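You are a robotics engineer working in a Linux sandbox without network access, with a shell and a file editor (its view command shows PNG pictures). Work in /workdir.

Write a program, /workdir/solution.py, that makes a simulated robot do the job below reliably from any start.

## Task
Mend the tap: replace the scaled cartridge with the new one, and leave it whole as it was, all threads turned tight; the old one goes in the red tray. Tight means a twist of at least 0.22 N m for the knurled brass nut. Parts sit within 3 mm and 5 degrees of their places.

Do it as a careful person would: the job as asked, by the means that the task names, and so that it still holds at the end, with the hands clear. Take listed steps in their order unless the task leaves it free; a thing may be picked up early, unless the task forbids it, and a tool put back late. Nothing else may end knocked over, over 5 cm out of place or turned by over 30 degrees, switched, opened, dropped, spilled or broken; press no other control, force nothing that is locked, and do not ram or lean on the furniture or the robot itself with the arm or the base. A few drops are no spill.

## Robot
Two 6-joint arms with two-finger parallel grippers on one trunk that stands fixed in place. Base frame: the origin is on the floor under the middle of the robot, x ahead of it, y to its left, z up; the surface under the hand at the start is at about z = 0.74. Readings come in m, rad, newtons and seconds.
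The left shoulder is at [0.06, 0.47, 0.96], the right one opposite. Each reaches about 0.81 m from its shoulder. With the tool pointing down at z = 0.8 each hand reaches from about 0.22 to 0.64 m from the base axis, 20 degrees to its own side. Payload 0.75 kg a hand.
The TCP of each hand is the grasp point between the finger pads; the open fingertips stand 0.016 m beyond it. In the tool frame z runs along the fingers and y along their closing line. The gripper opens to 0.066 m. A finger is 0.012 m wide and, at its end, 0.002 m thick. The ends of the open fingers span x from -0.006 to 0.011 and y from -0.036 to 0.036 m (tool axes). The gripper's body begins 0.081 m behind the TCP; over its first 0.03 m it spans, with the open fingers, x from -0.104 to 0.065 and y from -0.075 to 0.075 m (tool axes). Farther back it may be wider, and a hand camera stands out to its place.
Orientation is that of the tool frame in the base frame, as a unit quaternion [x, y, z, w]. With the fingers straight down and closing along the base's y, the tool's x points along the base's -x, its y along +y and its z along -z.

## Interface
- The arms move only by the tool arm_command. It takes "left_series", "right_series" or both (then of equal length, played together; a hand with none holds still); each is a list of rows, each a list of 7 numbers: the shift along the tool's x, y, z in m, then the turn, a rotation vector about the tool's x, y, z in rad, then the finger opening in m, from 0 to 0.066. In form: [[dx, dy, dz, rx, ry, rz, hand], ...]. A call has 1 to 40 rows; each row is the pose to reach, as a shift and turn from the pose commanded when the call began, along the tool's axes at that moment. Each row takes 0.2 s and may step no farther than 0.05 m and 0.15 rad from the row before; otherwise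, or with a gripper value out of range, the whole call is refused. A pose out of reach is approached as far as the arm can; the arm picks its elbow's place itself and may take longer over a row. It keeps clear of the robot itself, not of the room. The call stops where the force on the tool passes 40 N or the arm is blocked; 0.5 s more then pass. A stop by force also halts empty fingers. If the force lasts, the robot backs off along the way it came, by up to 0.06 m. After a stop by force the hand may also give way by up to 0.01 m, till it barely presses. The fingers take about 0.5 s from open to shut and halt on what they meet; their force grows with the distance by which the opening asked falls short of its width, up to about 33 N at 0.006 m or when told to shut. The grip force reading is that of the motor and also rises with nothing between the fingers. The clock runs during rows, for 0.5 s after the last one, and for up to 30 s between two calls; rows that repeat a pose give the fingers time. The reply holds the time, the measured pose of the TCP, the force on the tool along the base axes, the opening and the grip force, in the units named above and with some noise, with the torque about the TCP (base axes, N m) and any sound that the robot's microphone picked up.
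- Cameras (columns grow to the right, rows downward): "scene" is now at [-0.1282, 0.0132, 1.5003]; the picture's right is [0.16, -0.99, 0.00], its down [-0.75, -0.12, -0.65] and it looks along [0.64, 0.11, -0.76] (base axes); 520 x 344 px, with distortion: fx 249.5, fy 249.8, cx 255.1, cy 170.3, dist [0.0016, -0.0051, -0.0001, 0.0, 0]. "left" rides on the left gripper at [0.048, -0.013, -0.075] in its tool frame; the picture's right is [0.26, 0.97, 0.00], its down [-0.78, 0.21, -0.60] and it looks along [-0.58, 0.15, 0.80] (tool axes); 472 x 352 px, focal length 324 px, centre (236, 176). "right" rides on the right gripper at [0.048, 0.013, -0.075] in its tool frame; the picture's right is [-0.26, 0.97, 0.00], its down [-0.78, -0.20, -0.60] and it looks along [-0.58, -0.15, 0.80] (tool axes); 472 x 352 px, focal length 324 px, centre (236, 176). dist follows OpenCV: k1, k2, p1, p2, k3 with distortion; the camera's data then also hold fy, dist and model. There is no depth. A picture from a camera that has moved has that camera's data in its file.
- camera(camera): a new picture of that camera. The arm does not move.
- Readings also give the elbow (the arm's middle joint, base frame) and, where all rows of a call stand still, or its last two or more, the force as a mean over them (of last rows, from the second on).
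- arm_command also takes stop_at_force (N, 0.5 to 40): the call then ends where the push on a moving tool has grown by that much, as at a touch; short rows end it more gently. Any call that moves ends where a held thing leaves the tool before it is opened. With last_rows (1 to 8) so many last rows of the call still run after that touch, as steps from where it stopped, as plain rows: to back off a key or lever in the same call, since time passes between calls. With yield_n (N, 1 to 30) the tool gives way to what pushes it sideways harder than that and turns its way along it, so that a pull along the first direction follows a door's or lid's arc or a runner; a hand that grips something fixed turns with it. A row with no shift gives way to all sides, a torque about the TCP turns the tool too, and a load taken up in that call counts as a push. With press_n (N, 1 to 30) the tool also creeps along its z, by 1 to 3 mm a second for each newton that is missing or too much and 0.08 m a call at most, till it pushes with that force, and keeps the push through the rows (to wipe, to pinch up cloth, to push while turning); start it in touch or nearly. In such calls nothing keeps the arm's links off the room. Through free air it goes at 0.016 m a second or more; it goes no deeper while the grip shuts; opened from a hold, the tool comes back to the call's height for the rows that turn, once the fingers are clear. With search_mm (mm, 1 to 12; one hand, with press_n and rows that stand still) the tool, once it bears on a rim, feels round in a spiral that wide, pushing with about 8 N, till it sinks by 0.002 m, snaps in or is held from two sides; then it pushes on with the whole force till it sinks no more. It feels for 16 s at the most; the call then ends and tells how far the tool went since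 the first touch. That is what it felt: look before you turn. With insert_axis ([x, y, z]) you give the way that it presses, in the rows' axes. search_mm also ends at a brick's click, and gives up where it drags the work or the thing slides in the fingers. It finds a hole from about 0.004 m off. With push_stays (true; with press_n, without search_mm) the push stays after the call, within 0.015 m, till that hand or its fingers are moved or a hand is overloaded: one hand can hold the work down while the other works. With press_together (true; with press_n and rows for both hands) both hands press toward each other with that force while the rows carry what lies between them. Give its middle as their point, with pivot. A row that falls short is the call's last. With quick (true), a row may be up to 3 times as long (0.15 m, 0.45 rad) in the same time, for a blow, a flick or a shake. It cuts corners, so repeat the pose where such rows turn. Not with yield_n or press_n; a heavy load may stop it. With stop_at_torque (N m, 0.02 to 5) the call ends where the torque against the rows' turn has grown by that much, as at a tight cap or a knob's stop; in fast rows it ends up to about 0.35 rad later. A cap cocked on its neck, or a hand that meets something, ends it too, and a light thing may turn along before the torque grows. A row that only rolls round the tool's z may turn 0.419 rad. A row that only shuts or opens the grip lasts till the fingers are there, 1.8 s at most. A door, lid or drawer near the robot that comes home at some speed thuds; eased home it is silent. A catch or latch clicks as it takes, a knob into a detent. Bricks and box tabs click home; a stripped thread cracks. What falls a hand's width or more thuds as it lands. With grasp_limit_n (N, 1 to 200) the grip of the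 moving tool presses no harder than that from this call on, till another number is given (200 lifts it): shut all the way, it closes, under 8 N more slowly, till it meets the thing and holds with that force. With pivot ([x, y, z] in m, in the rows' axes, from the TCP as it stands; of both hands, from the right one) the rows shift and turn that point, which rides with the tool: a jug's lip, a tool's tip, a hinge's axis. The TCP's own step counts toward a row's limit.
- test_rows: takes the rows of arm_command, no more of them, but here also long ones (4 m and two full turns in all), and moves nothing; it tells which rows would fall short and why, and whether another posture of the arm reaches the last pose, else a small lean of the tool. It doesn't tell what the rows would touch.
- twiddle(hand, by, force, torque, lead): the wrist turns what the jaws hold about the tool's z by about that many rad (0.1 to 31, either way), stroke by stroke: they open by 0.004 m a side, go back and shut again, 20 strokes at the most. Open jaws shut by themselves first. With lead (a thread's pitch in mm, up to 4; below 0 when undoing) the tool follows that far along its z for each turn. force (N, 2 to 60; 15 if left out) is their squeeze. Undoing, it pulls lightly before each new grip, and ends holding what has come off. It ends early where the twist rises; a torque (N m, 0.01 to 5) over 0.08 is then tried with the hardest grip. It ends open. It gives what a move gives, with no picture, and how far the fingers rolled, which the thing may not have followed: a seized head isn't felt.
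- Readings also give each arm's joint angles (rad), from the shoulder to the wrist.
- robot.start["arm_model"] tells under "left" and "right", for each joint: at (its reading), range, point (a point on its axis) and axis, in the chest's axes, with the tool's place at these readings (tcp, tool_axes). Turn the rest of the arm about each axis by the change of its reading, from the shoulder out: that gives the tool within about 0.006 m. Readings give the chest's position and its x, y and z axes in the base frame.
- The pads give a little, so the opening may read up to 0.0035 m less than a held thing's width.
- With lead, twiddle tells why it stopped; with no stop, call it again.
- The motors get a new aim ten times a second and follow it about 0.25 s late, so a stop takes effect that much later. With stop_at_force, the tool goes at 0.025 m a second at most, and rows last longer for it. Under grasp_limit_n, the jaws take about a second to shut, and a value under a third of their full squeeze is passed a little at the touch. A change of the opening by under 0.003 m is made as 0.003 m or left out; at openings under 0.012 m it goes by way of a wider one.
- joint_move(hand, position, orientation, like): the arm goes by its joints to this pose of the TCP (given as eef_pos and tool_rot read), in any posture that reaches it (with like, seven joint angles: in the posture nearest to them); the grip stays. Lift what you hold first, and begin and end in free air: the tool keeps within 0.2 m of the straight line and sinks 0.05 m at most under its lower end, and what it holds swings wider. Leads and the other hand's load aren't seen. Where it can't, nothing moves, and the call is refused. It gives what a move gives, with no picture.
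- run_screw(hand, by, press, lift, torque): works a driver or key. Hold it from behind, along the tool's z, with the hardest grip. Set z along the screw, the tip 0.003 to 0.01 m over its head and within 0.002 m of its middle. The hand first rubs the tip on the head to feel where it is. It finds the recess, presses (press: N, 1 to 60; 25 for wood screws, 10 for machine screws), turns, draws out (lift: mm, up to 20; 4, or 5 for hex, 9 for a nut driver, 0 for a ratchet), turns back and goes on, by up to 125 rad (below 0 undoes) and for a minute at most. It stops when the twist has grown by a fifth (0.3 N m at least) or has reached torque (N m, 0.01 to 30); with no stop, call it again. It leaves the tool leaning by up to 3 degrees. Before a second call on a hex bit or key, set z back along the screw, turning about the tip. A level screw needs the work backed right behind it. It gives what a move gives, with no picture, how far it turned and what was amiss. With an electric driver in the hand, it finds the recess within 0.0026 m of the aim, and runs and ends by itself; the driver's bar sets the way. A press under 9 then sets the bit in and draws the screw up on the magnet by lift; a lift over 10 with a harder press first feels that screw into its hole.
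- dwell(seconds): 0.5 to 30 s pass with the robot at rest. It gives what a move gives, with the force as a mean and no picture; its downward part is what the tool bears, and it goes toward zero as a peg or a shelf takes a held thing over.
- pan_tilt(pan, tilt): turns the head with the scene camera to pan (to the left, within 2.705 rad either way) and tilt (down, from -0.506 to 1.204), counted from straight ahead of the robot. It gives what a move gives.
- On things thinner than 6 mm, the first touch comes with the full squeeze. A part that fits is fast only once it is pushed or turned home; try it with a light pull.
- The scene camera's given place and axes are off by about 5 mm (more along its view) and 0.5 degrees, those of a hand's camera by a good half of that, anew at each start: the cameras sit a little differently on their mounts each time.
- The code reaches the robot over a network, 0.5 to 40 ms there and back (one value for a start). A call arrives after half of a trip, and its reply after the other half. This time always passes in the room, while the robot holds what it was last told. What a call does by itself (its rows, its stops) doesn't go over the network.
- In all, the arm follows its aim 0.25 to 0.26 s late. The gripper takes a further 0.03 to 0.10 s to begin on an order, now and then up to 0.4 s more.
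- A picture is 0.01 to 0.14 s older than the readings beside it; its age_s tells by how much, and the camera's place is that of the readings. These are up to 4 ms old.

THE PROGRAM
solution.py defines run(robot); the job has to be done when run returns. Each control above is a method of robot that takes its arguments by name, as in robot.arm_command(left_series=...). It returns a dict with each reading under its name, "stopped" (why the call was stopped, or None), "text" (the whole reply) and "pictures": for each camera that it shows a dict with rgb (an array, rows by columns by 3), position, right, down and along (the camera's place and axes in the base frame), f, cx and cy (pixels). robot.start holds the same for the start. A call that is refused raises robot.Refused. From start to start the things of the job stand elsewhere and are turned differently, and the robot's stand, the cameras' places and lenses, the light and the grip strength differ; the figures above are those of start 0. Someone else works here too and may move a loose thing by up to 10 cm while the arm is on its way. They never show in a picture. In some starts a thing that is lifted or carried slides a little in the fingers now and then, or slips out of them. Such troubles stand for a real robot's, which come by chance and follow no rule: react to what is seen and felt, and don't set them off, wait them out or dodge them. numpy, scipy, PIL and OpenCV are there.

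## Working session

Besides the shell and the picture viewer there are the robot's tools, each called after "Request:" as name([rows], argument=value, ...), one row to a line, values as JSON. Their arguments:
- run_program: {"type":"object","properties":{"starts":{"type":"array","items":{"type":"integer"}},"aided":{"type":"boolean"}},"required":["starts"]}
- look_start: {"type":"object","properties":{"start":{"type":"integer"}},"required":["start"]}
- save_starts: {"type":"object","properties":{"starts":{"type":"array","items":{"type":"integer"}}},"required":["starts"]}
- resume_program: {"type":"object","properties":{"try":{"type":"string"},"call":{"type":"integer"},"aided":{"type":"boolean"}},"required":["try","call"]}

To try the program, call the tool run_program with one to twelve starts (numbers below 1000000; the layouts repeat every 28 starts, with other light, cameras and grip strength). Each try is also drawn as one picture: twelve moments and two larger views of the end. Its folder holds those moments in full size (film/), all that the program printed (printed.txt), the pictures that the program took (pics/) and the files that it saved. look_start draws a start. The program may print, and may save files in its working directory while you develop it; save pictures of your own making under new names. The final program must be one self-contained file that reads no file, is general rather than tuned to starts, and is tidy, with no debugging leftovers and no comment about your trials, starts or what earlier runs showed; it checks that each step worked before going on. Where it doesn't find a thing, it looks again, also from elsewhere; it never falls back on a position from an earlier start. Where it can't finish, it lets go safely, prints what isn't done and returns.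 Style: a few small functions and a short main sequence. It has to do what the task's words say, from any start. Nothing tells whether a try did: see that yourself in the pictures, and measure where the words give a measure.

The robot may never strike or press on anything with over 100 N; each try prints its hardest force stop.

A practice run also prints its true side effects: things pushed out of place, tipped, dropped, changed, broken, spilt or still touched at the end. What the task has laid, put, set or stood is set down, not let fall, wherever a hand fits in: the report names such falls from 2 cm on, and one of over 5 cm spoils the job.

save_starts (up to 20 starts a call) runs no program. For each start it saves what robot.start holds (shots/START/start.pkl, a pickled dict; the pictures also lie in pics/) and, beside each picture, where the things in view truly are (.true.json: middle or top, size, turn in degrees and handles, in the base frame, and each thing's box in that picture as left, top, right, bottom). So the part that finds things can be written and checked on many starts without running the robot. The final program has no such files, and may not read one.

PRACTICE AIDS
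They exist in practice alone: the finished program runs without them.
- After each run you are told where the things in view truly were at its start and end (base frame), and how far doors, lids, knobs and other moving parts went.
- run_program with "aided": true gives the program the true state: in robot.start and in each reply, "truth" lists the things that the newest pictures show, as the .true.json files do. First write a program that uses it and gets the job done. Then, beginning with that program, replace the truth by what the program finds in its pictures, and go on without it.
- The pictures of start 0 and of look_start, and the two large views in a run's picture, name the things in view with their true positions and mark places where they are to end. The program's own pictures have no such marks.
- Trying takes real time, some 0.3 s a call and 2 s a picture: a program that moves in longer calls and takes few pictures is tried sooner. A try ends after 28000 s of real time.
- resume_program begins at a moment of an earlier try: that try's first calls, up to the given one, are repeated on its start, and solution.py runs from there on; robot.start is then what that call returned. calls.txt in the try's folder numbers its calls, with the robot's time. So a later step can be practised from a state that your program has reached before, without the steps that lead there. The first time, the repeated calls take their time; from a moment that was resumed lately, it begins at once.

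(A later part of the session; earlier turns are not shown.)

```bash
cd /workdir && awk '/STEP tighten/,/STEP put_on shroud/' runs/036_start1012/log.txt | cut -c1-200; awk '/STEP put_on new/,/STEP put_on nut/' runs/036_start1000/log.txt | cut -c1-200
```

```text
STEP tighten nut
   SEEN see nut 0.86 p[ 0.7 -1.1 79. ] yaw0.0 tilt[-0. -0.] moved[ 0.7 -1.1  0.4] TRUTHERR[ 0.7 -1.1  1.5] -112 truetilt 0 call 328
  slide 14 trim[0.5 0.9] t461.4 p[ -0.7  -2.6 115.5] tilt[ 2.4 -2.1] yaw108.2 F[ 0.9 -1.   2.8] M[ 0.22  0.2  -0.01] w64.4 ff0.1 err[-1.1 -1.7 12.5] [ 0.2  0.2 -0.2]
  slide 6 trim[0.  1.3] t462.4 p[  1.4  -1.7 111. ] tilt[ 3.1 -2.8] yaw108.4 F[ 12.3 -11.   -2.2] M[-0.05  0.02  0.02] w64.4 ff0.1 err[ 1.  -0.8  8. ] [-0.6 -0.5  0. ]
  slide 0 trim[-0.3  0.9] t463.4 p[  1.   -0.1 104.3] tilt[ 2.9 -2.2] yaw108.4 F[-6.7  6.   0.6] M[-0.16 -0.05  0.  ] w64.4 ff0.0 err[0.6 0.7 1.3] [-0.  -0.2 -0. ]
   SEEN see nut 0.84 p[ 0.3 -0.8 76.7] yaw-0.0 tilt[ 0.1 -0.1] moved[-0.4  0.3 -2.3] TRUTHERR[ 0.3 -0.8 -0.8] -112 truetilt 0 call 333
  slide 0 trim[-0.4  0.2] t464.8 p[  0.8  -0.9 100.2] tilt[ 2.7 -2.4] yaw108.4 F[ 3.6 -1.9  4. ] M[ 0.25  0.16 -0.02] w64.4 ff0.1 err[ 0.7 -0.3 -0.5] [-0.2 -0.1  0. ]
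shut t466.8 p[  0.   -1.4 100.1] tilt[ 2.8 -2.6] yaw108.3 F[ 19.3 -17.5   4. ] M[ 0.14  0.73 -0.03] w45.7 ff33.1
press t467.5 p[  0.2  -1.4 100. ] tilt[ 2.9 -2.7] yaw108.4 F[ 13.9 -11.7  12.5] M[0.24 0.53 0.  ] w45.7 ff33.2 err[ 0.2 -0.8 -0.7] [-0.5 -0.3  0. ]
stroke t480.4 p[ 0.4  0.1 94.8] tilt[ 2.6 -2.4] yaw170.8 F[-6.1  5.4  3.5] M[0.15 0.21 0.09] w45.7 ff32.5 err[ 0.4  0.7 -5.9] [-3.   2.5 62.4]
  slide 0 trim[0.7 0.3] t488.4 p[-1.3 -1.2 97.6] tilt[ 2.6 -2. ] yaw108.5 F[-11.1   9.6  -3.6] M[-0.28 -0.16 -0.03] w64.8 ff0.1 err[-1.4 -0.5 -2.1] [0.2 0.1 0.1]
  slide 0 trim[0.9 0.8] t489.4 p[ -0.4  -1.7 101. ] tilt[ 2.7 -2.2] yaw108.5 F[-12.2  10.8  -4.1] M[-0.24 -0.15  0.01] w64.8 ff0.0 err[-0.5 -1.1  1.3] [ 0.1 -0.1  0.1]
shut t491.4 p[ -0.1  -1.6 101.7] tilt[ 2.8 -2.2] yaw108.6 F[-11.4   8.7   0.1] M[-0.13 -0.35 -0.02] w46.1 ff32.8
press t492.1 p[ -0.1  -1.6 101.5] tilt[ 2.8 -2.2] yaw108.6 F[ 14.2 -10.8  13. ] M[ 0.24  0.55 -0.08] w46.1 ff33.2 err[-0.1 -1.   0.8] [-0.  -0.2  0.2]
stroke t504.5 p[ 0.5 -0.2 96.4] tilt[ 2.4 -1.9] yaw171.3 F[-2.5  3.1  3.8] M[0.06 0.3  0.05] w45.7 ff31.9 err[ 0.4  0.4 -4.3] [-2.5  2.5 62.9]
  slide 0 trim[-0.6  0.3] t512.2 p[  1.2  -1.2 100. ] tilt[ 2.9 -2.4] yaw108.6 F[ 15.2 -13.7  -1.9] M[ 0.11  0.03 -0.02] w64.4 ff0.0 err[ 1.2 -0.6  1.3] [-0.2 -0.3  0.2]
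  slide 0 trim[ 0.6 -0.6] t513.1 p[-2.4  1.1 93. ] tilt[ 1.8 -1.7] yaw108.5 F[-18.6  16.1  -1.3] M[-0.25 -0.19  0.05] w64.4 ff0.1 err[-2.4  1.7 -5.7] [0.6 0.8 0.1]
  slide 0 trim[-0.1  0.1] t514.0 p[  1.6  -2.  100. ] tilt[ 3.  -2.4] yaw108.2 F[-2.8  3.6 -5.4] M[-0.19 -0.14  0.  ] w64.4 ff0.1 err[ 1.6 -1.4  1.3] [-0.2 -0.4 -0.2]
  slide 0 trim[-0.5  0.6] t514.9 p[  0.8  -1.5 101.2] tilt[ 3.1 -2.6] yaw108.5 F[ 21.2 -18.6  -0.4] M[ 0.27  0.21 -0.04] w64.4 ff0.0 err[ 0.8 -0.9  2.5] [-0.3 -0.5  0. ]
shut t516.9 p[-0.  -2.5 99.3] tilt[ 3.1 -2.7] yaw108.7 F[-6.6  7.8  0.4] M[-0.45  0.37 -0.02] w46.1 ff33.2
press t517.6 p[ 0.1 -2.5 99.2] tilt[ 3.2 -2.8] yaw108.7 F[ 14.  -11.4  13.9] M[ 0.18  0.56 -0.05] w46.1 ff33.0 err[ 0.1 -1.9 -1.5] [-0.6 -0.6  0.3]
stroke t539.2 p[ 1.  -0.2 94.1] tilt[ 3.  -2.3] yaw171.0 F[-18.3  16.6  -0.5] M[-0.23 -0.28  0.08] w45.7 ff32.1 err[ 0.9  0.4 -6.6] [-3.1  2.1 62.6]
  slide 0 trim[-0.2  0.2] t546.8 p[ 0.5 -0.9 98.6] tilt[ 2.6 -2.1] yaw108.7 F[-13.   11.8   0.3] M[-0.09 -0.29 -0.05] w64.8 ff0.1 err[ 0.4 -0.3  0.9] [0.2 0.  0.3]
shut t548.9 p[  0.1  -2.4 101.2] tilt[ 2.5 -2.2] yaw108.7 F[ 17.5 -14.4   4.4] M[-0.02  0.82 -0.06] w46.1 ff33.2
press t549.6 p[  0.1  -2.4 101.2] tilt[ 2.5 -2.2] yaw108.8 F[ 4.9 -2.5  7.5] M[ 0.23  0.39 -0.02] w46.1 ff32.9 err[ 0.1 -1.8  0.5] [0.  0.2 0.4]
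stroke t565.1 p[-0.3  0.3 95.7] tilt[ 1.9 -1.8] yaw-88.4 F[ 15.3 -11.1   6.2] M[ 0.02  0.3  -0.25] w45.7 ff32.7 err[-0.3  0.9 -5.1] [ -6.3   5.9 163. ] stopped in row 20 (left hand): the torque grew b
tight t566.0 p[-0.3  0.3 95.6] tilt[ 1.9 -1.7] yaw-88.4 F[-4.4  3.8  3.6] M[-0.19  0.17 -0.11] w45.7 ff32.4 err[-0.4  0.9 -5.1] [ -6.3   5.8 163. ]
tight t566.9 p[-0.3  0.3 95.6] tilt[ 1.9 -1.7] yaw-88.4 F[-8.   5.5  2.8] M[-0.19  0.12  0.11] w45.7 ff32.5 err[-0.4  0.9 -5.1] [ -6.3   5.8 163. ]
tight t567.8 p[-0.3  0.3 95.7] tilt[ 1.9 -1.7] yaw-88.4 F[-10.4   8.6  -0.1] M[-0.15 -0.13  0.22] w45.7 ff32.8 err[-0.4  0.9 -5. ] [ -6.3   5.8 163. ]
tight t568.8 p[-0.3  0.3 95.7] tilt[ 1.9 -1.7] yaw-88.4 F[-12.6   8.7   0.1] M[-0.22 -0.12  0.35] w45.7 ff32.7 err[-0.4  0.9 -5. ] [ -6.3   5.8 163. ]
tight t569.7 p[-0.3  0.3 95.7] tilt[ 1.9 -1.7] yaw-89.0 F[-13.   10.9   0.4] M[-0.26  0.1   0.48] w45.7 ff32.6 err[-0.4  0.9 -5. ] [ -6.3   5.8 162.4]
   SEEN see nut 0.83 p[-0.7  1.1 73.6] yaw0.0 tilt[0.1 0.1] moved[-0.7  1.1  0.1] TRUTHERR[-0.7  1.1  1.1] -115 truetilt 0 call 381
CP s8 382
STEP put_on shroud
STEP put_on new cartridge
calib right 3 78.33333333333333 0.08573444116001686 [ 0.02 -0.37  0.28 -4.6   0.53  4.02] [-0.0016  0.0019 -0.0022] [0.5244 0.0621 0.7465]
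   SEEN scan 0 new cartridge 0.69 p[-124.3 -131.1   -0.9] yaw150.9 tilt[-0.  -0.1] moved[11.5  2.4 -0.9] TRUTHERR[-1.4 -2.6 -0.9] -124 truetilt 0 call 223
   SEEN scan 0 new cartridge 0.82 p[-121.  -129.1    0.6] yaw-92.3 tilt[0.2 0.1] moved[14.7  4.3  0.6] TRUTHERR[ 1.8 -0.6  0.6] -7 truetilt 0 call 225
   SEEN scan True new cartridge 0.80 p[-121.6 -127.9   -0. ] yaw-85.0 tilt[-0.2  0.1] moved[14.2  5.6 -0. ] TRUTHERR[ 1.3  0.6 -0. ] 0 truetilt 0 call 227
   SEEN see new cartridge 0.87 p[-122.4 -129.4   -0. ] yaw-85.2 tilt[-0.   0.2] moved[-0.8 -1.5 -0. ] TRUTHERR[ 0.5 -0.9 -0. ] -0 truetilt 0 call 231
  slide 14 trim[ 0.7 -0.4] t356.9 p[-123.9 -126.9   78.6] tilt[  0.9 -13.9] yaw-85.5 F[-11.   16.2   0.5] M[-0.16 -0.23  0.03] w27.0 ff0.1 err[-1.4  0.8 10.6] [ 0.3  0.3 -0.3]
  slide 6 trim[ 0.2 -0.6] t357.8 p[-121.5 -127.4   73.2] tilt[  1.3 -14. ] yaw-85.2 F[-3.   4.   2.8] M[ 0.21  0.25 -0.02] w27.0 ff0.0 err[1.  0.3 5.1] [ 0.2 -0.1 -0.1]
  slide 0 trim[-0.3  0. ] t358.7 p[-121.4 -129.    68.8] tilt[  1.2 -14.4] yaw-84.9 F[ 1.4 -3.   3.9] M[ 0.28  0.07 -0.04] w27.0 ff0.2 err[ 1.1 -1.3  0.8] [-0.2  0.   0.3]
   SEEN see new cartridge 0.87 p[-122.4 -129.6   -0.5] yaw-85.4 tilt[-0.   0.2] moved[-0.  -0.2 -0.5] TRUTHERR[ 0.5 -1.1 -0.5] -0 truetilt 0 call 236
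  slide 0 trim[-0.5  0.2] t360.1 p[-121.5 -128.3   69.3] tilt[  1.2 -14.2] yaw-85.6 F[-2.3  3.3 -5.4] M[-0.25 -0.17  0.11] w27.0 ff0.1 err[ 1.  -0.5  1.7] [-0.1 -0.1 -0.3]
shut t362.1 p[-121.3 -128.4   70.8] tilt[  1.1 -14.2] yaw-85.8 F[-7.5 10.3  0.3] M[-0.15 -0.19  0.01] w7.9 ff30.8
  slide 9 lift t363.0 p[-121.5 -127.8   80.5] tilt[  1. -14.] yaw-86.0 F[-1.1  0.9 -6.1] M[-0.17 -0.16  0.03] w7.9 ff30.9 err[-0.2  0.6  9.7] [ 0.2  0.1 -0.2]
  slide 19 lift t363.9 p[-121.8 -128.    89.8] tilt[  0.9 -14. ] yaw-86.0 F[-0.4 -0.2 -7. ] M[-0.18 -0.16  0.05] w7.9 ff30.8 err[-0.5  0.4 19.1] [ 0.2  0.1 -0.3]
   SEEN hand [0.72, 0.72, 0.72] new cartridge 0.72 p[  0.4  -0.3 122.6] yaw-0.0 tilt[0.3 0.1] moved[0.3 0.4 0.6] TRUTHERR[-1.1 -0.3 -1.4] -0 truetilt 0 call 244
  slide 20 trim[-0.2  0.3] t373.7 p[ -1.   -1.1 153.5] tilt[14.3 -0.2] yaw-0.4 F[ 14.3 -12.7  -0.6] M[0.12 0.15 0.  ] w7.9 ff31.3 err[ 0.4 -0.6 22.9] [-0.1 -0.   0.1]
  slide 13 trim[-0.1  0.6] t374.6 p[ -1.8  -1.  144. ] tilt[14.5 -0.2] yaw-0.4 F[ 6.9 -7.1  6.8] M[0.18 0.21 0.08] w7.9 ff30.8 err[-0.3 -0.6 13.4] [-0.1 -0.2  0. ]
  slide 10 trim[-0.   0.8] t375.6 p[ -1.5  -0.8 143.5] tilt[14.3 -0.3] yaw-0.4 F[ 5.1 -7.4  7.3] M[0.25 0.16 0.08] w7.9 ff31.0 err[-0.1 -0.4 12.9] [-0.3 -0.1  0. ]
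  slide 7 trim[-0.2  1. ] t376.6 p[ -1.1  -0.9 142.7] tilt[14.5 -0.4] yaw-0.5 F[ 2.7 -5.1  8.7] M[0.13 0.38 0.07] w7.9 ff30.9 err[ 0.3 -0.5 12. ] [-0.3 -0.2 -0. ]
  slide 4 trim[-0.5  1.3] t377.7 p[ -0.9  -1.1 138.9] tilt[14.2 -0.1] yaw-0.6 F[ 0.4 -1.6  7.9] M[0.13 0.33 0.05] w7.9 ff31.0 err[ 0.6 -0.6  8.3] [ 0.   0.1 -0.1]
  slide 1 trim[-0.6  1.7] t378.6 p[ -1.1  -1.2 135.6] tilt[14.3 -0.2] yaw-0.8 F[ 4.1 -6.   7.4] M[0.11 0.33 0.03] w7.9 ff31.1 err[ 0.3 -0.8  5. ] [ 0.  -0.1 -0.3]
  slide -2 trim[-0.7  2.2] t379.5 p[ -1.3  -1.3 133. ] tilt[14.4 -0.2] yaw-0.5 F[ 3.1 -5.6  8.5] M[0.13 0.33 0.05] w7.9 ff30.9 err[ 0.2 -0.9  2.4] [-0.1 -0.2 -0. ]
  slide -5 trim[-0.8  2.7] t380.4 p[ -1.3  -1.4 132.6] tilt[14.4 -0.1] yaw-0.3 F[-1.  -0.8  9.1] M[0.2  0.24 0.05] w7.9 ff30.5 err[ 0.2 -1.   2. ] [-0.1 -0.2  0.2]
  slide -8 trim[-1.2  2.9] t381.3 p[ -0.8  -0.8 129.1] tilt[14.4 -0.3] yaw-0.4 F[ 2.8 -4.1 11. ] M[0.08 0.16 0.1 ] w7.9 ff31.0 err[ 0.7 -0.4 -1.5] [-0.2 -0.2  0.1]
  slide -11 trim[-1.5  3. ] t382.2 p[ -0.7  -0.7 129. ] tilt[14.3 -0.4] yaw-0.5 F[-2.9  1.3 11.6] M[0.11 0.21 0.1 ] w7.9 ff31.4 err[ 0.7 -0.3 -1.6] [-0.3 -0.1 -0. ]
  slide -5 trim[-0.3  0.2] t383.2 p[ -0.9  -0.9 129.1] tilt[14.5 -0.3] yaw-0.5 F[-13.2  12.8   4.3] M[-0.31  0.06 -0.08] w7.9 ff30.9 err[ 0.6 -0.5 -1.6] [-0.2 -0.2 -0. ]
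  slide -8 trim[-0.6  0.5] t384.1 p[ -0.9  -1.  129.1] tilt[14.5 -0.2] yaw-0.5 F[ 0.3 -0.9  7.7] M[0.16 0.42 0.02] w7.9 ff30.8 err[ 0.6 -0.6 -1.6] [-0.1 -0.3 -0. ]
  slide -11 trim[-1.1  0.8] t385.0 p[ -0.4  -1.1 129. ] tilt[14.6 -0.3] yaw-0.4 F[-2.1 -0.  14.1] M[0.24 0.4  0.02] w7.9 ff31.2 err[ 1.  -0.6 -1.7] [-0.2 -0.4  0.1]
  slide -14 trim[-1.7  1.2] t385.9 p[ -0.3  -1.1 129. ] tilt[14.6 -0.3] yaw-0.4 F[-8.1  5.4 13.7] M[0.18 0.14 0.08] w7.9 ff30.8 err[ 1.1 -0.6 -1.7] [-0.2 -0.4  0.1]
  slide -17 trim[-2.3  1.7] t386.8 p[ -0.2  -1.6 128.9] tilt[14.7 -0.4] yaw-0.4 F[ 3.6 -6.1 18.4] M[0.35 0.32 0.09] w7.9 ff31.1 err[ 1.2 -1.1 -1.8] [-0.4 -0.5  0. ]
  slide -20 trim[-2.9  2.3] t387.7 p[ -0.2  -1.7 128.9] tilt[14.8 -0.5] yaw-0.5 F[-9.   7.  16.5] M[-0.13 -0.08  0.01] w7.9 ff30.7 err[ 1.3 -1.2 -1.8] [-0.5 -0.6  0. ]
  slide -23 trim[-3.5  3. ] t388.6 p[ -0.2  -1.7 128.9] tilt[14.9 -0.7] yaw-0.6 F[ 3.8 -5.6 21.2] M[0.29 0.31 0.07] w7.9 ff31.2 err[ 1.3 -1.3 -1.7] [-0.6 -0.6 -0.1]
   SEEN see new cartridge 0.83 p[-0.2 -0.9 60.4] yaw1.6 tilt[ 0.  -0.1] moved[-0.2 -0.9  0.4] TRUTHERR[-0.7  0.1  0.4] 1 truetilt 0 call 266
CP s6 267
STEP put_on nut
```

Request:
run_program(starts=[2002,2005,2006,2007,2011,2012,2014,2021,2026,2027,2029,2000], aided=true)

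```text
start 2002: the program ran to its end; ended at 737 s after 485 calls; force stops 0; side effects: none; picture: runs/037_start2002/film.png
truly, at the start (base frame, m): new cartridge middle [0.44, -0.247, 0.774], turned 22.0 degrees; chrome shroud middle [0.462, -0.07, 0.831], turned -90.0 degrees; tap lever middle [0.428, -0.07, 0.866], turned -90.0 degrees; red tray top [0.466, 0.122, 0.744], turned -96.0 degrees; red tray middle [0.466, 0.122, 0.752], turned -96.0 degrees; leaflet middle [0.664, -0.129, 0.873], turned -88.0 degrees
truly, at the end (base frame, m): chrome shroud middle [0.462, -0.07, 0.831], turned -90.0 degrees; tap lever middle [0.428, -0.07, 0.866], turned -90.0 degrees; scaled cartridge middle [0.459, 0.123, 0.778], turned -133.0 degrees; red tray top [0.466, 0.122, 0.744], turned -96.0 degrees; valve head middle [0.387, 0.41, 0.767], turned -90.0 degrees; valve head middle [0.467, 0.45, 0.767], turned -90.0 degrees; valve head middle [0.467, 0.37, 0.767], turned -90.0 degrees; air vent middle [0.557, 0.45, 0.783], turned -90.0 degrees; thermometer middle [0.557, 0.38, 0.76], turned -90.0 degrees; drilled block middle [0.557, 0.415, 0.751], turned -90.0 degrees
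ALL DONE
SUM 12 steps 0 wiggles

start 2005: the program crashed; ended at 98 s after 40 calls; force stops 0; side effects: none; picture: runs/037_start2005/film.png
truly, at the start (base frame, m): new cartridge middle [0.457, -0.158, 0.774], turned -126.0 degrees; chrome shroud middle [0.412, -0.02, 0.831], turned -90.0 degrees; tap lever middle [0.378, -0.02, 0.866], turned -90.0 degrees; red tray top [0.323, 0.131, 0.744], turned -83.0 degrees; red tray middle [0.323, 0.131, 0.752], turned -83.0 degrees; valve head middle [0.417, 0.42, 0.767], turned -90.0 degrees; leaflet middle [0.654, -0.007, 0.873], turned -92.0 degrees; valve head middle [0.337, 0.46, 0.767], turned -90.0 degrees; thermometer middle [0.507, 0.43, 0.76], turned -90.0 degrees
truly, at the end (base frame, m): new cartridge middle [0.457, -0.158, 0.774], turned -126.0 degrees; chrome shroud middle [0.412, -0.02, 0.831], turned -90.0 degrees; tap lever middle [0.378, -0.02, 0.866], turned -90.0 degrees; red tray top [0.323, 0.131, 0.744], turned -83.0 degrees; red tray middle [0.323, 0.131, 0.752], turned -83.0 degrees; valve head middle [0.337, 0.46, 0.767], turned -90.0 degrees; valve head middle [0.417, 0.42, 0.767], turned -90.0 degrees; valve head middle [0.417, 0.5, 0.767], turned -90.0 degrees; air vent middle [0.507, 0.5, 0.783], turned -90.0 degrees; thermometer middle [0.507, 0.43, 0.76], turned -90.0 degrees; leaflet middle [0.654, -0.007, 0.873], turned -92.0 degrees; drilled block middle [0.507, 0.465, 0.751], turned -90.0 degrees
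Traceback (most recent call last):
  File "solution.py", line 1525, in run
    try: main(robot)
         ~~~~^^^^^^^
  File "solution.py", line 1545, in main
    bench=Bench(robot); bench.set_up(); bench.k=0
                        ~~~~~~~~~~~~^^
  File "solution.py", line 898, in set_up
    calibrate(self.main, self.parts[0])
    ~~~~~~~~~^^^^^^^^^^^^^^^^^^^^^^^^^^
  File "solution.py", line 800, in calibrate
    raise Failed(f'the {arm.side} hand camera cannot be matched to the tap')
<run_path>.Failed: the right hand camera cannot be matched to the tap

start 2006: the program ran to its end; ended at 620 s after 414 calls; force stops 0; side effects: none; picture: runs/037_start2006/film.png
truly, at the start (base frame, m): new cartridge middle [0.29, 0.09, 0.774], turned -71.0 degrees; chrome shroud middle [0.412, 0.13, 0.831], turned -90.0 degrees; tap lever middle [0.378, 0.13, 0.866], turned -90.0 degrees; red tray top [0.321, 0.324, 0.744], turned -100.0 degrees; red tray middle [0.321, 0.324, 0.752], turned -100.0 degrees; valve head middle [0.417, 0.57, 0.767], turned -90.0 degrees; valve head middle [0.337, 0.61, 0.767], turned -90.0 degrees; thermometer middle [0.507, 0.58, 0.76], turned -90.0 degrees; leaflet middle [0.579, 0.143, 0.873], turned -90.0 degrees; valve head middle [0.417, 0.65, 0.767], turned -90.0 degrees; air vent middle [0.507, 0.65, 0.783], turned -90.0 degrees; drilled block middle [0.507, 0.615, 0.751], turned -90.0 degrees
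truly, at the end (base frame, m): chrome shroud middle [0.412, 0.13, 0.831], turned -90.0 degrees; tap lever middle [0.378, 0.131, 0.866], turned -92.0 degrees; scaled cartridge middle [0.32, 0.319, 0.778], turned -120.0 degrees; red tray top [0.321, 0.324, 0.744], turned -100.0 degrees; red tray middle [0.321, 0.324, 0.752], turned -100.0 degrees; valve head middle [0.337, 0.61, 0.767], turned -90.0 degrees; valve head middle [0.417, 0.57, 0.767], turned -90.0 degrees; valve head middle [0.417, 0.65, 0.767], turned -90.0 degrees; thermometer middle [0.507, 0.58, 0.76], turned -90.0 degrees; air vent middle [0.507, 0.65, 0.783], turned -90.0 degrees; drilled block middle [0.507, 0.615, 0.751], turned -90.0 degrees
truly, parts that move: element tester range dial turns from 0 (shut) to 150 (open) degrees: 0 at the start, 0 to 0 on the way, 0 at the end
ALL DONE
SUM 11 steps 0 wiggles

start 2007: the program ran to its end; ended at 647 s after 428 calls; force stops 0; side effects: none; picture: runs/037_start2007/film.png
truly, at the start (base frame, m): new cartridge middle [0.367, 0.091, 0.774], turned 117.0 degrees; chrome shroud middle [0.462, 0.03, 0.831], turned -90.0 degrees; tap lever middle [0.428, 0.03, 0.866], turned -90.0 degrees; red tray top [0.446, 0.237, 0.744], turned -121.0 degrees; red tray middle [0.446, 0.237, 0.752], turned -121.0 degrees; valve head middle [0.467, 0.47, 0.767], turned -90.0 degrees; valve head middle [0.387, 0.51, 0.767], turned -90.0 degrees; leaflet middle [0.645, -0.004, 0.873], turned -92.0 degrees; thermometer middle [0.557, 0.48, 0.76], turned -90.0 degrees; valve head middle [0.467, 0.55, 0.767], turned -90.0 degrees; drilled block middle [0.557, 0.515, 0.751], turned -90.0 degrees; air vent middle [0.557, 0.55, 0.783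], turned -90.0 degrees
truly, at the end (base frame, m): chrome shroud middle [0.462, 0.03, 0.831], turned -89.0 degrees; tap lever middle [0.428, 0.029, 0.866], turned -89.0 degrees; scaled cartridge middle [0.436, 0.233, 0.778], turned -120.0 degrees; red tray top [0.446, 0.237, 0.744], turned -121.0 degrees; valve head middle [0.387, 0.51, 0.767], turned -90.0 degrees; valve head middle [0.467, 0.47, 0.767], turned -90.0 degrees; valve head middle [0.467, 0.55, 0.767], turned -90.0 degrees; red tray middle [0.446, 0.237, 0.752], turned -121.0 degrees; air vent middle [0.557, 0.55, 0.783], turned -90.0 degrees; thermometer middle [0.557, 0.48, 0.76], turned -90.0 degrees; drilled block middle [0.557, 0.515, 0.751], turned -90.0 degrees
truly, parts that move: element tester range dial turns from 0 (shut) to 150 (open) degrees: 0 at the start, 0 to 0 on the way, 0 at the end
ALL DONE
SUM 11 steps 0 wiggles

start 2011: the program ran to its end; ended at 669 s after 467 calls; force stops 0; side effects: none; picture: runs/037_start2011/film.png
truly, at the start (base frame, m): new cartridge middle [0.328, -0.099, 0.774], turned 51.0 degrees; chrome shroud middle [0.412, -0.02, 0.831], turned -90.0 degrees; tap lever middle [0.378, -0.02, 0.866], turned -90.0 degrees; red tray top [0.343, 0.162, 0.744], turned -76.0 degrees; red tray middle [0.343, 0.162, 0.752], turned -76.0 degrees; leaflet middle [0.638, 0.075, 0.873], turned -96.0 degrees; valve head middle [0.417, 0.42, 0.767], turned -90.0 degrees; valve head middle [0.337, 0.46, 0.767], turned -90.0 degrees
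truly, at the end (base frame, m): chrome shroud middle [0.412, -0.02, 0.831], turned -90.0 degrees; tap lever middle [0.378, -0.02, 0.866], turned -90.0 degrees; scaled cartridge middle [0.331, 0.157, 0.778], turned -23.0 degrees; red tray top [0.343, 0.162, 0.744], turned -76.0 degrees; valve head middle [0.337, 0.46, 0.767], turned -90.0 degrees; valve head middle [0.417, 0.42, 0.767], turned -90.0 degrees; valve head middle [0.417, 0.5, 0.767], turned -90.0 degrees; air vent middle [0.507, 0.5, 0.783], turned -90.0 degrees; thermometer middle [0.507, 0.43, 0.76], turned -90.0 degrees; drilled block middle [0.507, 0.465, 0.751], turned -90.0 degrees; red tray middle [0.343, 0.162, 0.752], turned -76.0 degrees
ALL DONE
SUM 12 steps 0 wiggles

start 2012: the program ran to its end; ended at 741 s after 504 calls; force stops 0; side effects: none; picture: runs/037_start2012/film.png
truly, at the start (base frame, m): new cartridge middle [0.303, -0.13, 0.774], turned 53.0 degrees; chrome shroud middle [0.412, -0.07, 0.831], turned -90.0 degrees; tap lever middle [0.378, -0.07, 0.866], turned -90.0 degrees; red tray top [0.351, 0.16, 0.744], turned -78.0 degrees; red tray middle [0.351, 0.16, 0.752], turned -78.0 degrees; leaflet middle [0.623, -0.15, 0.873], turned -82.0 degrees
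truly, at the end (base frame, m): chrome shroud middle [0.412, -0.07, 0.831], turned -90.0 degrees; tap lever middle [0.378, -0.07, 0.866], turned -91.0 degrees; scaled cartridge middle [0.338, 0.157, 0.778], turned -22.0 degrees; red tray top [0.351, 0.16, 0.744], turned -78.0 degrees; valve head middle [0.337, 0.41, 0.767], turned -90.0 degrees; valve head middle [0.417, 0.45, 0.767], turned -90.0 degrees; valve head middle [0.417, 0.37, 0.767], turned -90.0 degrees; air vent middle [0.507, 0.45, 0.783], turned -90.0 degrees; thermometer middle [0.507, 0.38, 0.76], turned -90.0 degrees; drilled block middle [0.507, 0.415, 0.751], turned -90.0 degrees; red tray middle [0.351, 0.16, 0.752], turned -78.0 degrees
LOST t421.2 p[-120.    69.2   74.6] tilt[-0.3 -0.7] yaw138.8 F[1.6 5.8 1.1] M[-0.18  0.02  0.  ] w0.0 ff24.8 stopped in row 6 (right hand): the held t
LOST t651.1 p[   3.4 -156.7   64.1] tilt[0.2 0.1] yaw36.3 F[0.8 1.1 4.1] M[-0.2   0.18  0.03] w66.0 ff0.1
LOST t676.6 p[ -43.8 -188.3   88.9] tilt[ 0.3 -0.3] yaw39.0 F[1.8 0.3 0.5] M[-0.08  0.17 -0.04] w0.0 ff26.3 stopped in row 8 (right hand): the held th
ALL DONE
SUM 15 steps 0 wiggles

start 2014: the program ran to its end; ended at 607 s after 419 calls; force stops 0; side effects: none; picture: runs/037_start2014/film.png
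truly, at the start (base frame, m): new cartridge middle [0.319, -0.028, 0.774], turned -144.0 degrees; chrome shroud middle [0.462, 0.08, 0.831], turned -90.0 degrees; tap lever middle [0.428, 0.08, 0.866], turned -90.0 degrees; red tray top [0.409, 0.279, 0.744], turned -62.0 degrees; leaflet middle [0.688, 0.037, 0.873], turned -83.0 degrees; red tray middle [0.409, 0.279, 0.752], turned -62.0 degrees
truly, at the end (base frame, m): chrome shroud middle [0.462, 0.08, 0.831], turned -90.0 degrees; tap lever middle [0.428, 0.08, 0.866], turned -90.0 degrees; scaled cartridge middle [0.404, 0.278, 0.778], turned -118.0 degrees; red tray top [0.409, 0.279, 0.744], turned -62.0 degrees; valve head middle [0.387, 0.56, 0.767], turned -90.0 degrees; valve head middle [0.467, 0.52, 0.767], turned -90.0 degrees; red tray middle [0.409, 0.279, 0.752], turned -62.0 degrees; valve head middle [0.467, 0.6, 0.767], turned -90.0 degrees; thermometer middle [0.557, 0.53, 0.76], turned -90.0 degrees; air vent middle [0.557, 0.6, 0.783], turned -90.0 degrees
truly, parts that move: element tester range dial turns from 0 (shut) to 150 (open) degrees: 0 at the start, 0 to 0 on the way, 0 at the end
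ALL DONE
SUM 11 steps 0 wiggles

start 2021: the program ran to its end; ended at 644 s after 431 calls; force stops 0; side effects: none; picture: runs/037_start2021/film.png
truly, at the start (base frame, m): new cartridge middle [0.389, -0.038, 0.774], turned -38.0 degrees; chrome shroud middle [0.412, 0.13, 0.831], turned -90.0 degrees; tap lever middle [0.378, 0.13, 0.866], turned -90.0 degrees; red tray top [0.331, 0.256, 0.744], turned -120.0 degrees; red tray middle [0.331, 0.256, 0.752], turned -120.0 degrees; leaflet middle [0.651, 0.215, 0.873], turned -94.0 degrees; valve head middle [0.417, 0.57, 0.767], turned -90.0 degrees
truly, at the end (base frame, m): chrome shroud middle [0.412, 0.13, 0.831], turned -153.0 degrees; tap lever middle [0.378, 0.13, 0.866], turned -90.0 degrees; scaled cartridge middle [0.331, 0.257, 0.778], turned -128.0 degrees; red tray top [0.331, 0.256, 0.744], turned -120.0 degrees; valve head middle [0.337, 0.61, 0.767], turned -90.0 degrees; valve head middle [0.417, 0.57, 0.767], turned -90.0 degrees; red tray middle [0.331, 0.256, 0.752], turned -120.0 degrees; valve head middle [0.417, 0.65, 0.767], turned -90.0 degrees; thermometer middle [0.507, 0.58, 0.76], turned -90.0 degrees; air vent middle [0.507, 0.65, 0.783], turned -90.0 degrees; drilled block middle [0.507, 0.615, 0.751], turned -90.0 degrees
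truly, parts that move: element tester range dial turns from 0 (shut) to 150 (open) degrees: 0 at the start, 0 to 0 on the way, 0 at the end
LOST t534.4 p[-105.  -121.    77.4] tilt[-0.2  0. ] yaw-62.3 F[0.  0.7 3.1] M[ 0.25  0.15 -0.07] w64.6 ff0.0
ALL DONE
SUM 12 steps 0 wiggles

start 2026: the program ran to its end; ended at 781 s after 512 calls; force stops 1, the hardest at 40 N; side effects: none; picture: runs/037_start2026/film.png
truly, at the start (base frame, m): new cartridge middle [0.365, -0.301, 0.774], turned 124.0 degrees; chrome shroud middle [0.462, -0.07, 0.831], turned -90.0 degrees; tap lever middle [0.428, -0.07, 0.866], turned -90.0 degrees; red tray top [0.392, 0.142, 0.744], turned -114.0 degrees; red tray middle [0.392, 0.142, 0.752], turned -114.0 degrees; valve head middle [0.467, 0.37, 0.767], turned -90.0 degrees; valve head middle [0.387, 0.41, 0.767], turned -90.0 degrees; leaflet middle [0.666, -0.077, 0.873], turned -93.0 degrees; thermometer middle [0.557, 0.38, 0.76], turned -90.0 degrees; valve head middle [0.467, 0.45, 0.767], turned -90.0 degrees; drilled block middle [0.557, 0.415, 0.751], turned -90.0 degrees
truly, at the end (base frame, m): chrome shroud middle [0.462, -0.07, 0.831], turned -101.0 degrees; tap lever middle [0.428, -0.071, 0.866], turned -89.0 degrees; scaled cartridge middle [0.383, 0.138, 0.778], turned 153.0 degrees; red tray top [0.392, 0.142, 0.744], turned -114.0 degrees; valve head middle [0.387, 0.41, 0.767], turned -90.0 degrees; valve head middle [0.467, 0.45, 0.767], turned -90.0 degrees; valve head middle [0.467, 0.37, 0.767], turned -90.0 degrees; air vent middle [0.557, 0.45, 0.783], turned -90.0 degrees; thermometer middle [0.557, 0.38, 0.76], turned -90.0 degrees; drilled block middle [0.557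, 0.415, 0.751], turned -90.0 degrees
LOST t93.2 p[  0.3   0.9 197.9] tilt[0.9 0.5] yaw0.2 F[6.2 6.4 4.8] M[-0.14  0.18  0.03] w0.0 ff16.6 stopped in row 4 (right hand): the held thing lef
LOST t179.7 p[  17.1 -174.5  193.3] tilt[-14.9 -33.8] yaw61.4 F[-18.1 -13.8  -1.9] M[ 0.04 -0.2   0.13] w65.8 ff0.1 right hand out of reach, approache
ALL DONE
SUM 14 steps 0 wiggles

start 2027: the program ran to its end; ended at 692 s after 466 calls; force stops 0; side effects: none; picture: runs/037_start2027/film.png
truly, at the start (base frame, m): new cartridge middle [0.299, -0.161, 0.774], turned -164.0 degrees; chrome shroud middle [0.412, -0.07, 0.831], turned -90.0 degrees; tap lever middle [0.378, -0.07, 0.866], turned -90.0 degrees; red tray top [0.374, 0.145, 0.744], turned -104.0 degrees; red tray middle [0.374, 0.145, 0.752], turned -104.0 degrees; leaflet middle [0.623, -0.03, 0.873], turned -85.0 degrees
truly, at the end (base frame, m): chrome shroud middle [0.412, -0.07, 0.831], turned -90.0 degrees; tap lever middle [0.378, -0.07, 0.866], turned -91.0 degrees; scaled cartridge middle [0.368, 0.142, 0.778], turned 68.0 degrees; red tray top [0.374, 0.145, 0.744], turned -104.0 degrees; valve head middle [0.337, 0.41, 0.767], turned -90.0 degrees; valve head middle [0.417, 0.45, 0.767], turned -90.0 degrees; valve head middle [0.417, 0.37, 0.767], turned -90.0 degrees; air vent middle [0.507, 0.45, 0.783], turned -90.0 degrees; thermometer middle [0.507, 0.38, 0.76], turned -90.0 degrees; drilled block middle [0.507, 0.415, 0.751], turned -90.0 degrees; red tray middle [0.374, 0.145, 0.752], turned -104.0 degrees
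ALL DONE
SUM 12 steps 2 wiggles

start 2029: the program crashed; ended at 101 s after 57 calls; force stops 0; side effects: none; picture: runs/037_start2029/film.png
truly, at the start (base frame, m): new cartridge middle [0.277, -0.219, 0.774], turned 107.0 degrees; chrome shroud middle [0.412, -0.07, 0.831], turned -90.0 degrees; tap lever middle [0.378, -0.07, 0.866], turned -90.0 degrees; red tray top [0.391, 0.17, 0.744], turned -108.0 degrees; red tray middle [0.391, 0.17, 0.752], turned -108.0 degrees; leaflet middle [0.612, -0.001, 0.873], turned -85.0 degrees; valve head middle [0.417, 0.37, 0.767], turned -90.0 degrees; valve head middle [0.337, 0.41, 0.767], turned -90.0 degrees
truly, at the end (base frame, m): new cartridge middle [0.277, -0.219, 0.774], turned 107.0 degrees; chrome shroud middle [0.412, -0.07, 0.831], turned -90.0 degrees; tap lever middle [0.378, -0.07, 0.866], turned -90.0 degrees; red tray top [0.391, 0.17, 0.744], turned -108.0 degrees; leaflet middle [0.612, -0.001, 0.873], turned -85.0 degrees; red tray middle [0.391, 0.17, 0.752], turned -108.0 degrees; valve head middle [0.337, 0.41, 0.767], turned -90.0 degrees; valve head middle [0.417, 0.45, 0.767], turned -90.0 degrees; valve head middle [0.417, 0.37, 0.767], turned -90.0 degrees; air vent middle [0.507, 0.45, 0.783], turned -90.0 degrees; thermometer middle [0.507, 0.38, 0.76], turned -90.0 degrees; drilled block middle [0.507, 0.415, 0.751], turned -90.0 degrees
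Traceback (most recent call last):
  File "solution.py", line 1525, in run
    try: main(robot)
         ~~~~^^^^^^^
  File "solution.py", line 1545, in main
    bench=Bench(robot); bench.set_up(); bench.k=0
                        ~~~~~~~~~~~~^^
  File "solution.py", line 898, in set_up
    calibrate(self.main, self.parts[0])
    ~~~~~~~~~^^^^^^^^^^^^^^^^^^^^^^^^^^
  File "solution.py", line 800, in calibrate
    raise Failed(f'the {arm.side} hand camera cannot be matched to the tap')
<run_path>.Failed: the right hand camera cannot be matched to the tap

start 2000: the program ran to its end; ended at 606 s after 414 calls; force stops 0; side effects: none; picture: runs/037_start2000/film.png
truly, at the start (base frame, m): new cartridge middle [0.534, -0.191, 0.774], turned 7.0 degrees; chrome shroud middle [0.462, -0.22, 0.831], turned -90.0 degrees; tap lever middle [0.428, -0.22, 0.866], turned -90.0 degrees; red tray top [0.349, -0.022, 0.744], turned -104.0 degrees; red tray middle [0.349, -0.022, 0.752], turned -104.0 degrees; valve head middle [0.467, 0.22, 0.767], turned -90.0 degrees; valve head middle [0.387, 0.26, 0.767], turned -90.0 degrees; thermometer middle [0.557, 0.23, 0.76], turned -90.0 degrees; valve head middle [0.467, 0.3, 0.767], turned -90.0 degrees; leaflet middle [0.694, -0.27, 0.873], turned -86.0 degrees; drilled block middle [0.557, 0.265, 0.751], turned -90.0 degrees; air vent middle [0.557, 0.3, 0.783], turned -90.0 degrees
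truly, at the end (base frame, m): chrome shroud middle [0.462, -0.22, 0.831], turned -90.0 degrees; tap lever middle [0.428, -0.22, 0.866], turned -91.0 degrees; scaled cartridge middle [0.349, -0.019, 0.778], turned -30.0 degrees; red tray top [0.349, -0.022, 0.744], turned -104.0 degrees; valve head middle [0.387, 0.26, 0.767], turned -90.0 degrees; valve head middle [0.467, 0.3, 0.767], turned -90.0 degrees; valve head middle [0.467, 0.22, 0.767], turned -90.0 degrees; air vent middle [0.557, 0.3, 0.783], turned -90.0 degrees
ALL DONE
SUM 11 steps 0 wiggles
```

```bash
cd /workdir; grep -h calib runs/037_start2005/log.txt runs/037_start2029/log.txt; echo; grep -h "^calib" runs/03[467]*/log.txt | cut -c1-150; ls runs/037_start2005 runs/037_start2005/pics | head -60; cat devlog.py; cat mont.py
```

```text
calib right 6 8.333333333333334 0.4353854859866677 [ -0.07   0.15   0.42  31.55  -9.99 -12.47] [ 0.004  -0.0014  0.0032] [0.2496 0.1887 0.7751]
calib right 11 5.636363636363637 0.32398435859064695 [  0.03  -0.44 -12.99  29.26   0.65  -7.72] [ 0.0016 -0.0002  0.003 ] [0.2553 0.1842 0.8523]
calib right 15 4.4 0.381279766524316 [ -0.     2.52  -9.97  28.58  -3.82 -11.93] [ 0.0012 -0.0015  0.0028] [0.2646 0.1972 0.8123]
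calib right 8 14.375 0.3354946606512228 [ 0.06 11.85  1.28 -5.06  5.97 -0.1 ] [ 0.0043 -0.0069  0.0019] [ 0.4059 -0.1951  0.6449]
calib right 16 9.4375 0.5067050718481111 [ -0.     1.93   6.58  -6.9    3.52 -15.98] [ 0.0198 -0.0054  0.0067] [ 0.4312 -0.1813  0.6966]
calib right 24 6.375 0.7258778749495356 [ -0.01   7.2    7.32  -3.15  -1.35 -12.31] [ 0.0128 -0.0041  0.0042] [ 0.4105 -0.1573  0.6292]

calib left 8 158.5 0.2455633747540682 [-0.01 -0.07 -0.29 -1.12  0.97  5.63] [-0.002  -0.0008 -0.0014] [0.507  0.0764 0.7447]
calib right 8 164.375 0.22076032196639975 [ 0.01  0.11  0.03 -2.49  1.   -2.86] [0.0019 0.0006 0.0029] [ 0.4635 -0.0771  0.7437]
calib left 4 80.5 0.09995172217047422 [-0.   -1.01  0.47  1.36  0.03  1.86] [ 0.0028  0.0013 -0.0012] [ 0.4665 -0.0649  0.7521]
calib right 8 159.25 0.2726245101769402 [ 0.01  0.01 -0.58  0.62  2.19 -0.48] [ 0.004   0.0006 -0.0008] [ 0.4059 -0.068   0.7462]
calib left 8 168.0 0.27622723317381276 [-0.04  0.26 -0.37  0.17 -0.44  2.08] [ 0.0014 -0.0005  0.0006] [0.4152 0.0304 0.7432]
calib right 8 170.125 0.2510163288677385 [-0.06 -0.09 -0.13 -0.86  1.07 -1.64] [-0.0001  0.0025 -0.0058] [ 0.4616 -0.073   0.7431]
calib left 4 80.75 0.06160182879935146 [-0.   -0.12 -0.09  1.39  0.52 -1.51] [-0.0004  0.0011 -0.0053] [ 0.4643 -0.0659  0.745 ]
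calib left 8 153.375 0.3854385770916189 [-0.02  0.33 -1.06 -1.81 -2.07  0.99] [-0.0025  0.001   0.0023] [0.4178 0.0232 0.7457]
calib right 4 83.25 0.09016225667784517 [ 0.01  0.18 -0.35 -4.04  0.56  1.74] [-0.0029  0.0011 -0.0026] [0.4233 0.0203 0.7478]
calib left 8 160.75 0.23888955529865213 [ 0.    0.02 -0.91 -1.12  1.48  5.8 ] [-0.0022 -0.0006 -0.0016] [0.5071 0.0765 0.7473]
calib right 3 78.33333333333333 0.08573444116001686 [ 0.02 -0.37  0.28 -4.6   0.53  4.02] [-0.0016  0.0019 -0.0022] [0.5244 0.0621 0.7465]
calib right 8 165.625 0.22014820237586907 [ 0.    0.02  0.15 -2.48  0.96 -2.86] [0.0019 0.0007 0.0028] [ 0.4633 -0.0773  0.744 ]
calib left 8 159.625 0.27818770128682224 [-0.01 -0.14  0.41  0.64 -1.29  0.37] [-0.0006  0.0002  0.0003] [0.516  0.0822 0.7418]
calib left 8 159.375 0.2678146757470875 [-0.01 -0.12 -0.37 -3.92  1.07  0.15] [-0.0003  0.0007  0.0032] [0.4501 0.0175 0.7439]
calib right 4 81.25 0.09523514743874695 [ 0.   -0.99  0.04  2.96  1.19 -0.21] [-0.0005 -0.0007  0.0041] [0.4501 0.0376 0.7529]
calib right 7 163.42857142857142 0.23819276213833962 [-0.03 -0.15 -0.29  0.05 -1.79 -2.54] [ 0.0028 -0.0015 -0.0036] [ 0.47   -0.2198  0.7443]
calib right 8 166.125 0.19744124020958867 [-0.02 -0.11  0.19  0.29 -0.5   1.11] [ 0.0018 -0.002   0.0043] [ 0.4622 -0.0693  0.7407]
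calib left 4 79.75 0.1438217044440504 [ 0.    0.02 -0.5   0.95  2.34  3.98] [ 0.0009 -0.0003  0.    ] [ 0.4599 -0.0678  0.7456]
calib right 6 8.333333333333334 0.4353854859866677 [ -0.07   0.15   0.42  31.55  -9.99 -12.47] [ 0.004  -0.0014  0.0032] [0.2496 0.1887 0.7751]
calib right 11 5.636363636363637 0.32398435859064695 [  0.03  -0.44 -12.99  29.26   0.65  -7.72] [ 0.0016 -0.0002  0.003 ] [0.2553 0.1842 0.8523]
calib right 15 4.4 0.381279766524316 [ -0.     2.52  -9.97  28.58  -3.82 -11.93] [ 0.0012 -0.0015  0.0028] [0.2646 0.1972 0.8123]
calib left 8 162.375 0.31602361464107426 [ 0.    0.13  0.07  1.54 -0.31  0.87] [-0.0022  0.0027 -0.0008] [0.415  0.1338 0.7411]
calib left 8 155.0 0.28650605970977727 [ 0.01  0.04 -0.23  0.27  0.7   3.82] [-0.0028  0.      0.0044] [0.4611 0.0309 0.7425]
calib right 8 162.0 0.2820227691340316 [-0.04 -0.03 -1.12  0.13  1.16 -1.99] [-0.0024 -0.0005 -0.003 ] [ 0.4123 -0.0204  0.7488]
calib right 8 171.375 0.21579191327069686 [-0.02  0.24 -0.63 -1.51  3.08 -0.75] [-0.0008 -0.0007  0.0001] [ 0.4081 -0.0737  0.7425]
calib left 8 160.375 0.23952254999743836 [ 0.02  0.2  -0.55  0.03 -0.42 -4.27] [-0.0023 -0.0002 -0.0035] [0.4659 0.0796 0.7437]
calib left 8 154.75 0.3150908713562579 [-0.03  0.49  0.28  3.15  0.42  0.02] [-0.0025 -0.0007  0.0026] [0.4144 0.1374 0.7382]
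calib right 8 163.875 0.2561226117240013 [-0.05 -0.15 -0.07  1.09  0.59  1.73] [-0.0003  0.0013  0.0016] [ 0.4583 -0.0673  0.7428]
calib right 8 169.0 0.2526655976604373 [ 0.03  0.45 -0.84 -3.79  0.79  5.19] [-0.0028  0.0021  0.0001] [ 0.4207 -0.08    0.7441]
calib right 8 14.375 0.3354946606512228 [ 0.06 11.85  1.28 -5.06  5.97 -0.1 ] [ 0.0043 -0.0069  0.0019] [ 0.4059 -0.1951  0.6449]
calib right 16 9.4375 0.5067050718481111 [ -0.     1.93   6.58  -6.9    3.52 -15.98] [ 0.0198 -0.0054  0.0067] [ 0.4312 -0.1813  0.6966]
calib right 24 6.375 0.7258778749495356 [ -0.01   7.2    7.32  -3.15  -1.35 -12.31] [ 0.0128 -0.0041  0.0042] [ 0.4105 -0.1573  0.6292]
runs/037_start2005:
calls.txt
cps.pkl
film
film.png
log.pkl
log.txt
pics
printed.txt
solution.py

runs/037_start2005/pics:
000_left.json
000_left.png
000_right.json
000_right.png
000_scene.json
000_scene.png
007_scene.json
007_scene.png
009_scene.json
009_scene.png
012_right.json
012_right.png
013_right.json
013_right.png
015_right.json
015_right.png
018_right.json
018_right.png
020_right.json
020_right.png
023_right.json
023_right.png
025_right.json
025_right.png
028_right.json
028_right.png
030_right.json
030_right.png
033_right.json
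033_right.png
035_right.json
035_right.png
039_right.json
039_right.png
042_right.json
042_right.png
044_right.json
044_right.png
047_right.json
047_right.png
050_right.json
050_right.png

import pickle as _pk, base64 as _b64, io as _io
np.set_printoptions(precision=4,suppress=True,linewidth=220)
_out=open('log.txt','w'); _print=print
def print(*a):
    _print(*a,file=_out,flush=True)
    if str(a[0]).startswith(('FAILED','ALL','Not','LOST','SUM')): _print(' '.join(map(str,a))[:150])
class Logged:
    """dev only: records every call and reply"""
    def __init__(s, robot):
        s._r = robot; s.start = robot.start; s.Refused = robot.Refused
        s.log = [('start', {}, robot.start)]; s.cps = {}; s.n = RESUME[0]
    def __getattr__(s, name):
        f = getattr(s._r, name)
        def call(**kw):
            r = f(**kw); s.log.append((name, kw, r)); s.n += 1; return r
        return call
    def note(s, *a): s.log.append(('note', {}, s.dumps(a)))
    def seen(s, tag, arm, part, view, guess, T, score):
        tru = true_part(s, part)
        v = copy.copy(view); v.rgb = v.rgb.astype(np.uint8)
        s.note('seen', tag, arm.side, part.name, v, arm.pose, arm.width, guess, T, score, tru)
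        if T is None: print('   SEEN', tag, part.name, 'nothing', s.n); return
        o = f'   SEEN {tag} {part.name} {score:.2f} p{(T[:3,3]*1000).round(1)} yaw{np.degrees(bearing(T[:3,0])):.1f} tilt{np.degrees(T[:2,2]).round(1)} moved{((T-guess)[:3,3]*1000).round(1)}'
        if tru is not None: o += f' TRUTHERR{((T[:3,3]-tru[0][:3,3])*1000).round(1)} {np.degrees(wrap(bearing(T[:3,0])-bearing(tru[0][:3,0]))):.0f} truetilt {tru[1]}'
        print(o, 'call', s.n)
    def dumps(s, state):
        f = _io.BytesIO(); p = _pk.Pickler(f)
        def pid(o):
            if o is s: return 'robot'
            if isinstance(o, (type, type(st))) and o.__name__ in globals() and globals()[o.__name__] is o and o.__module__ == Logged.__module__: return o.__name__
        p.persistent_id = pid; p.dump(state); return f.getvalue()
    def cp(s, name, state):
        s.cps[name] = (s.n, s.dumps(state)); print('CP', name, s.n)
    def resume(s):
        u = _pk.Unpickler(_io.BytesIO(_b64.b64decode(RESUME[1])))
        u.persistent_load = lambda k: s if k == 'robot' else globals()[k]
        return u.load()
    def save(s): _pk.dump(s.log, open('log.pkl', 'wb')); _pk.dump(s.cps, open('cps.pkl', 'wb'))
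def st(a,tag='',goal=None):
    T=a.pose
    o=f"{tag} t{a.reply['t']} p{(T[:3,3]*1000).round(1)} tilt{np.degrees(T[:2,2]).round(1)} yaw{np.degrees(wrap(hand_yaw(T))):.1f} F{a.force.round(1)} M{a.torque.round(2)} w{a.width*1000:.1f} ff{a.reply[a.side+'_finger_force']}"
    if goal is not None: o+=f" err{((T[:3,3]-goal[:3,3])*1000).round(1)} {np.degrees(rotvec(T[:3,:3]@goal[:3,:3].T)).round(1)}"
    extra=[l for l in a.reply['text'].split('\n') if not l.startswith(('t:','left_','right_','chest','head pan','left joints','right joints','stops so far'))]
    print(o,*extra)
def run(robot):
    robot = Logged(robot)
    try: main(robot)
    finally: robot.save()
TAP=[None]
NAMES={'lever':('tap lever',(-0.034,0,0.0125)),'shroud':('chrome shroud',(0,0,0.0205)),'nut':('knurled brass nut',(0,0,0.0155)),'old cartridge':('scaled cartridge',(-0.0015,0,0.034)),'new cartridge':('new cartridge',(-0.0015,0,0.034))}
def true_part(robot,part):
    th=[r['truth'] for n,kw,r in robot.log if n!='note' and 'truth' in r]
    if not th: return None
    if TAP[0] is None:
        for T in th:
            d={t['name']:t for t in T if 'centre' in t}
            if 'chrome shroud' in d and 'tap lever' in d:
                TAP[0]=pose([*d['chrome shroud']['centre'][:2],0.74],turn(np.radians(d['tap lever']['yaw']+90))); break
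    name,off=NAMES[part.name]
    t=[t for t in th[-1] if t['name']==name and 'centre' in t]
    if not t or TAP[0] is None: return None
    return inv(TAP[0])@pose(t[0]['centre'],turn(np.radians(t[0]['yaw']+90)))@pose(-np.array(off)),t[0]['tilt']
import sys,cv2,numpy as np
def mont(files,out,cols=3,scale=1.0,labels=True):
    ims=[]
    for f in files:
        im=cv2.imread(f) if isinstance(f,str) else f
        im=cv2.resize(im,None,fx=scale,fy=scale,interpolation=cv2.INTER_CUBIC)
        if labels and isinstance(f,str): cv2.putText(im,f[-28:],(2,12),0,0.4,(0,255,255),1)
        ims.append(im)
    h=max(i.shape[0] for i in ims); w=max(i.shape[1] for i in ims)
    rows=(len(ims)+cols-1)//cols
    M=np.zeros((rows*h,cols*w,3),np.uint8)
    for k,i in enumerate(ims): M[k//cols*h:k//cols*h+i.shape[0],k%cols*w:k%cols*w+i.shape[1]]=i
    cv2.imwrite(out,M)
if __name__=='__main__':
    mont(sys.argv[4:],sys.argv[1],int(sys.argv[2]),float(sys.argv[3]))
```

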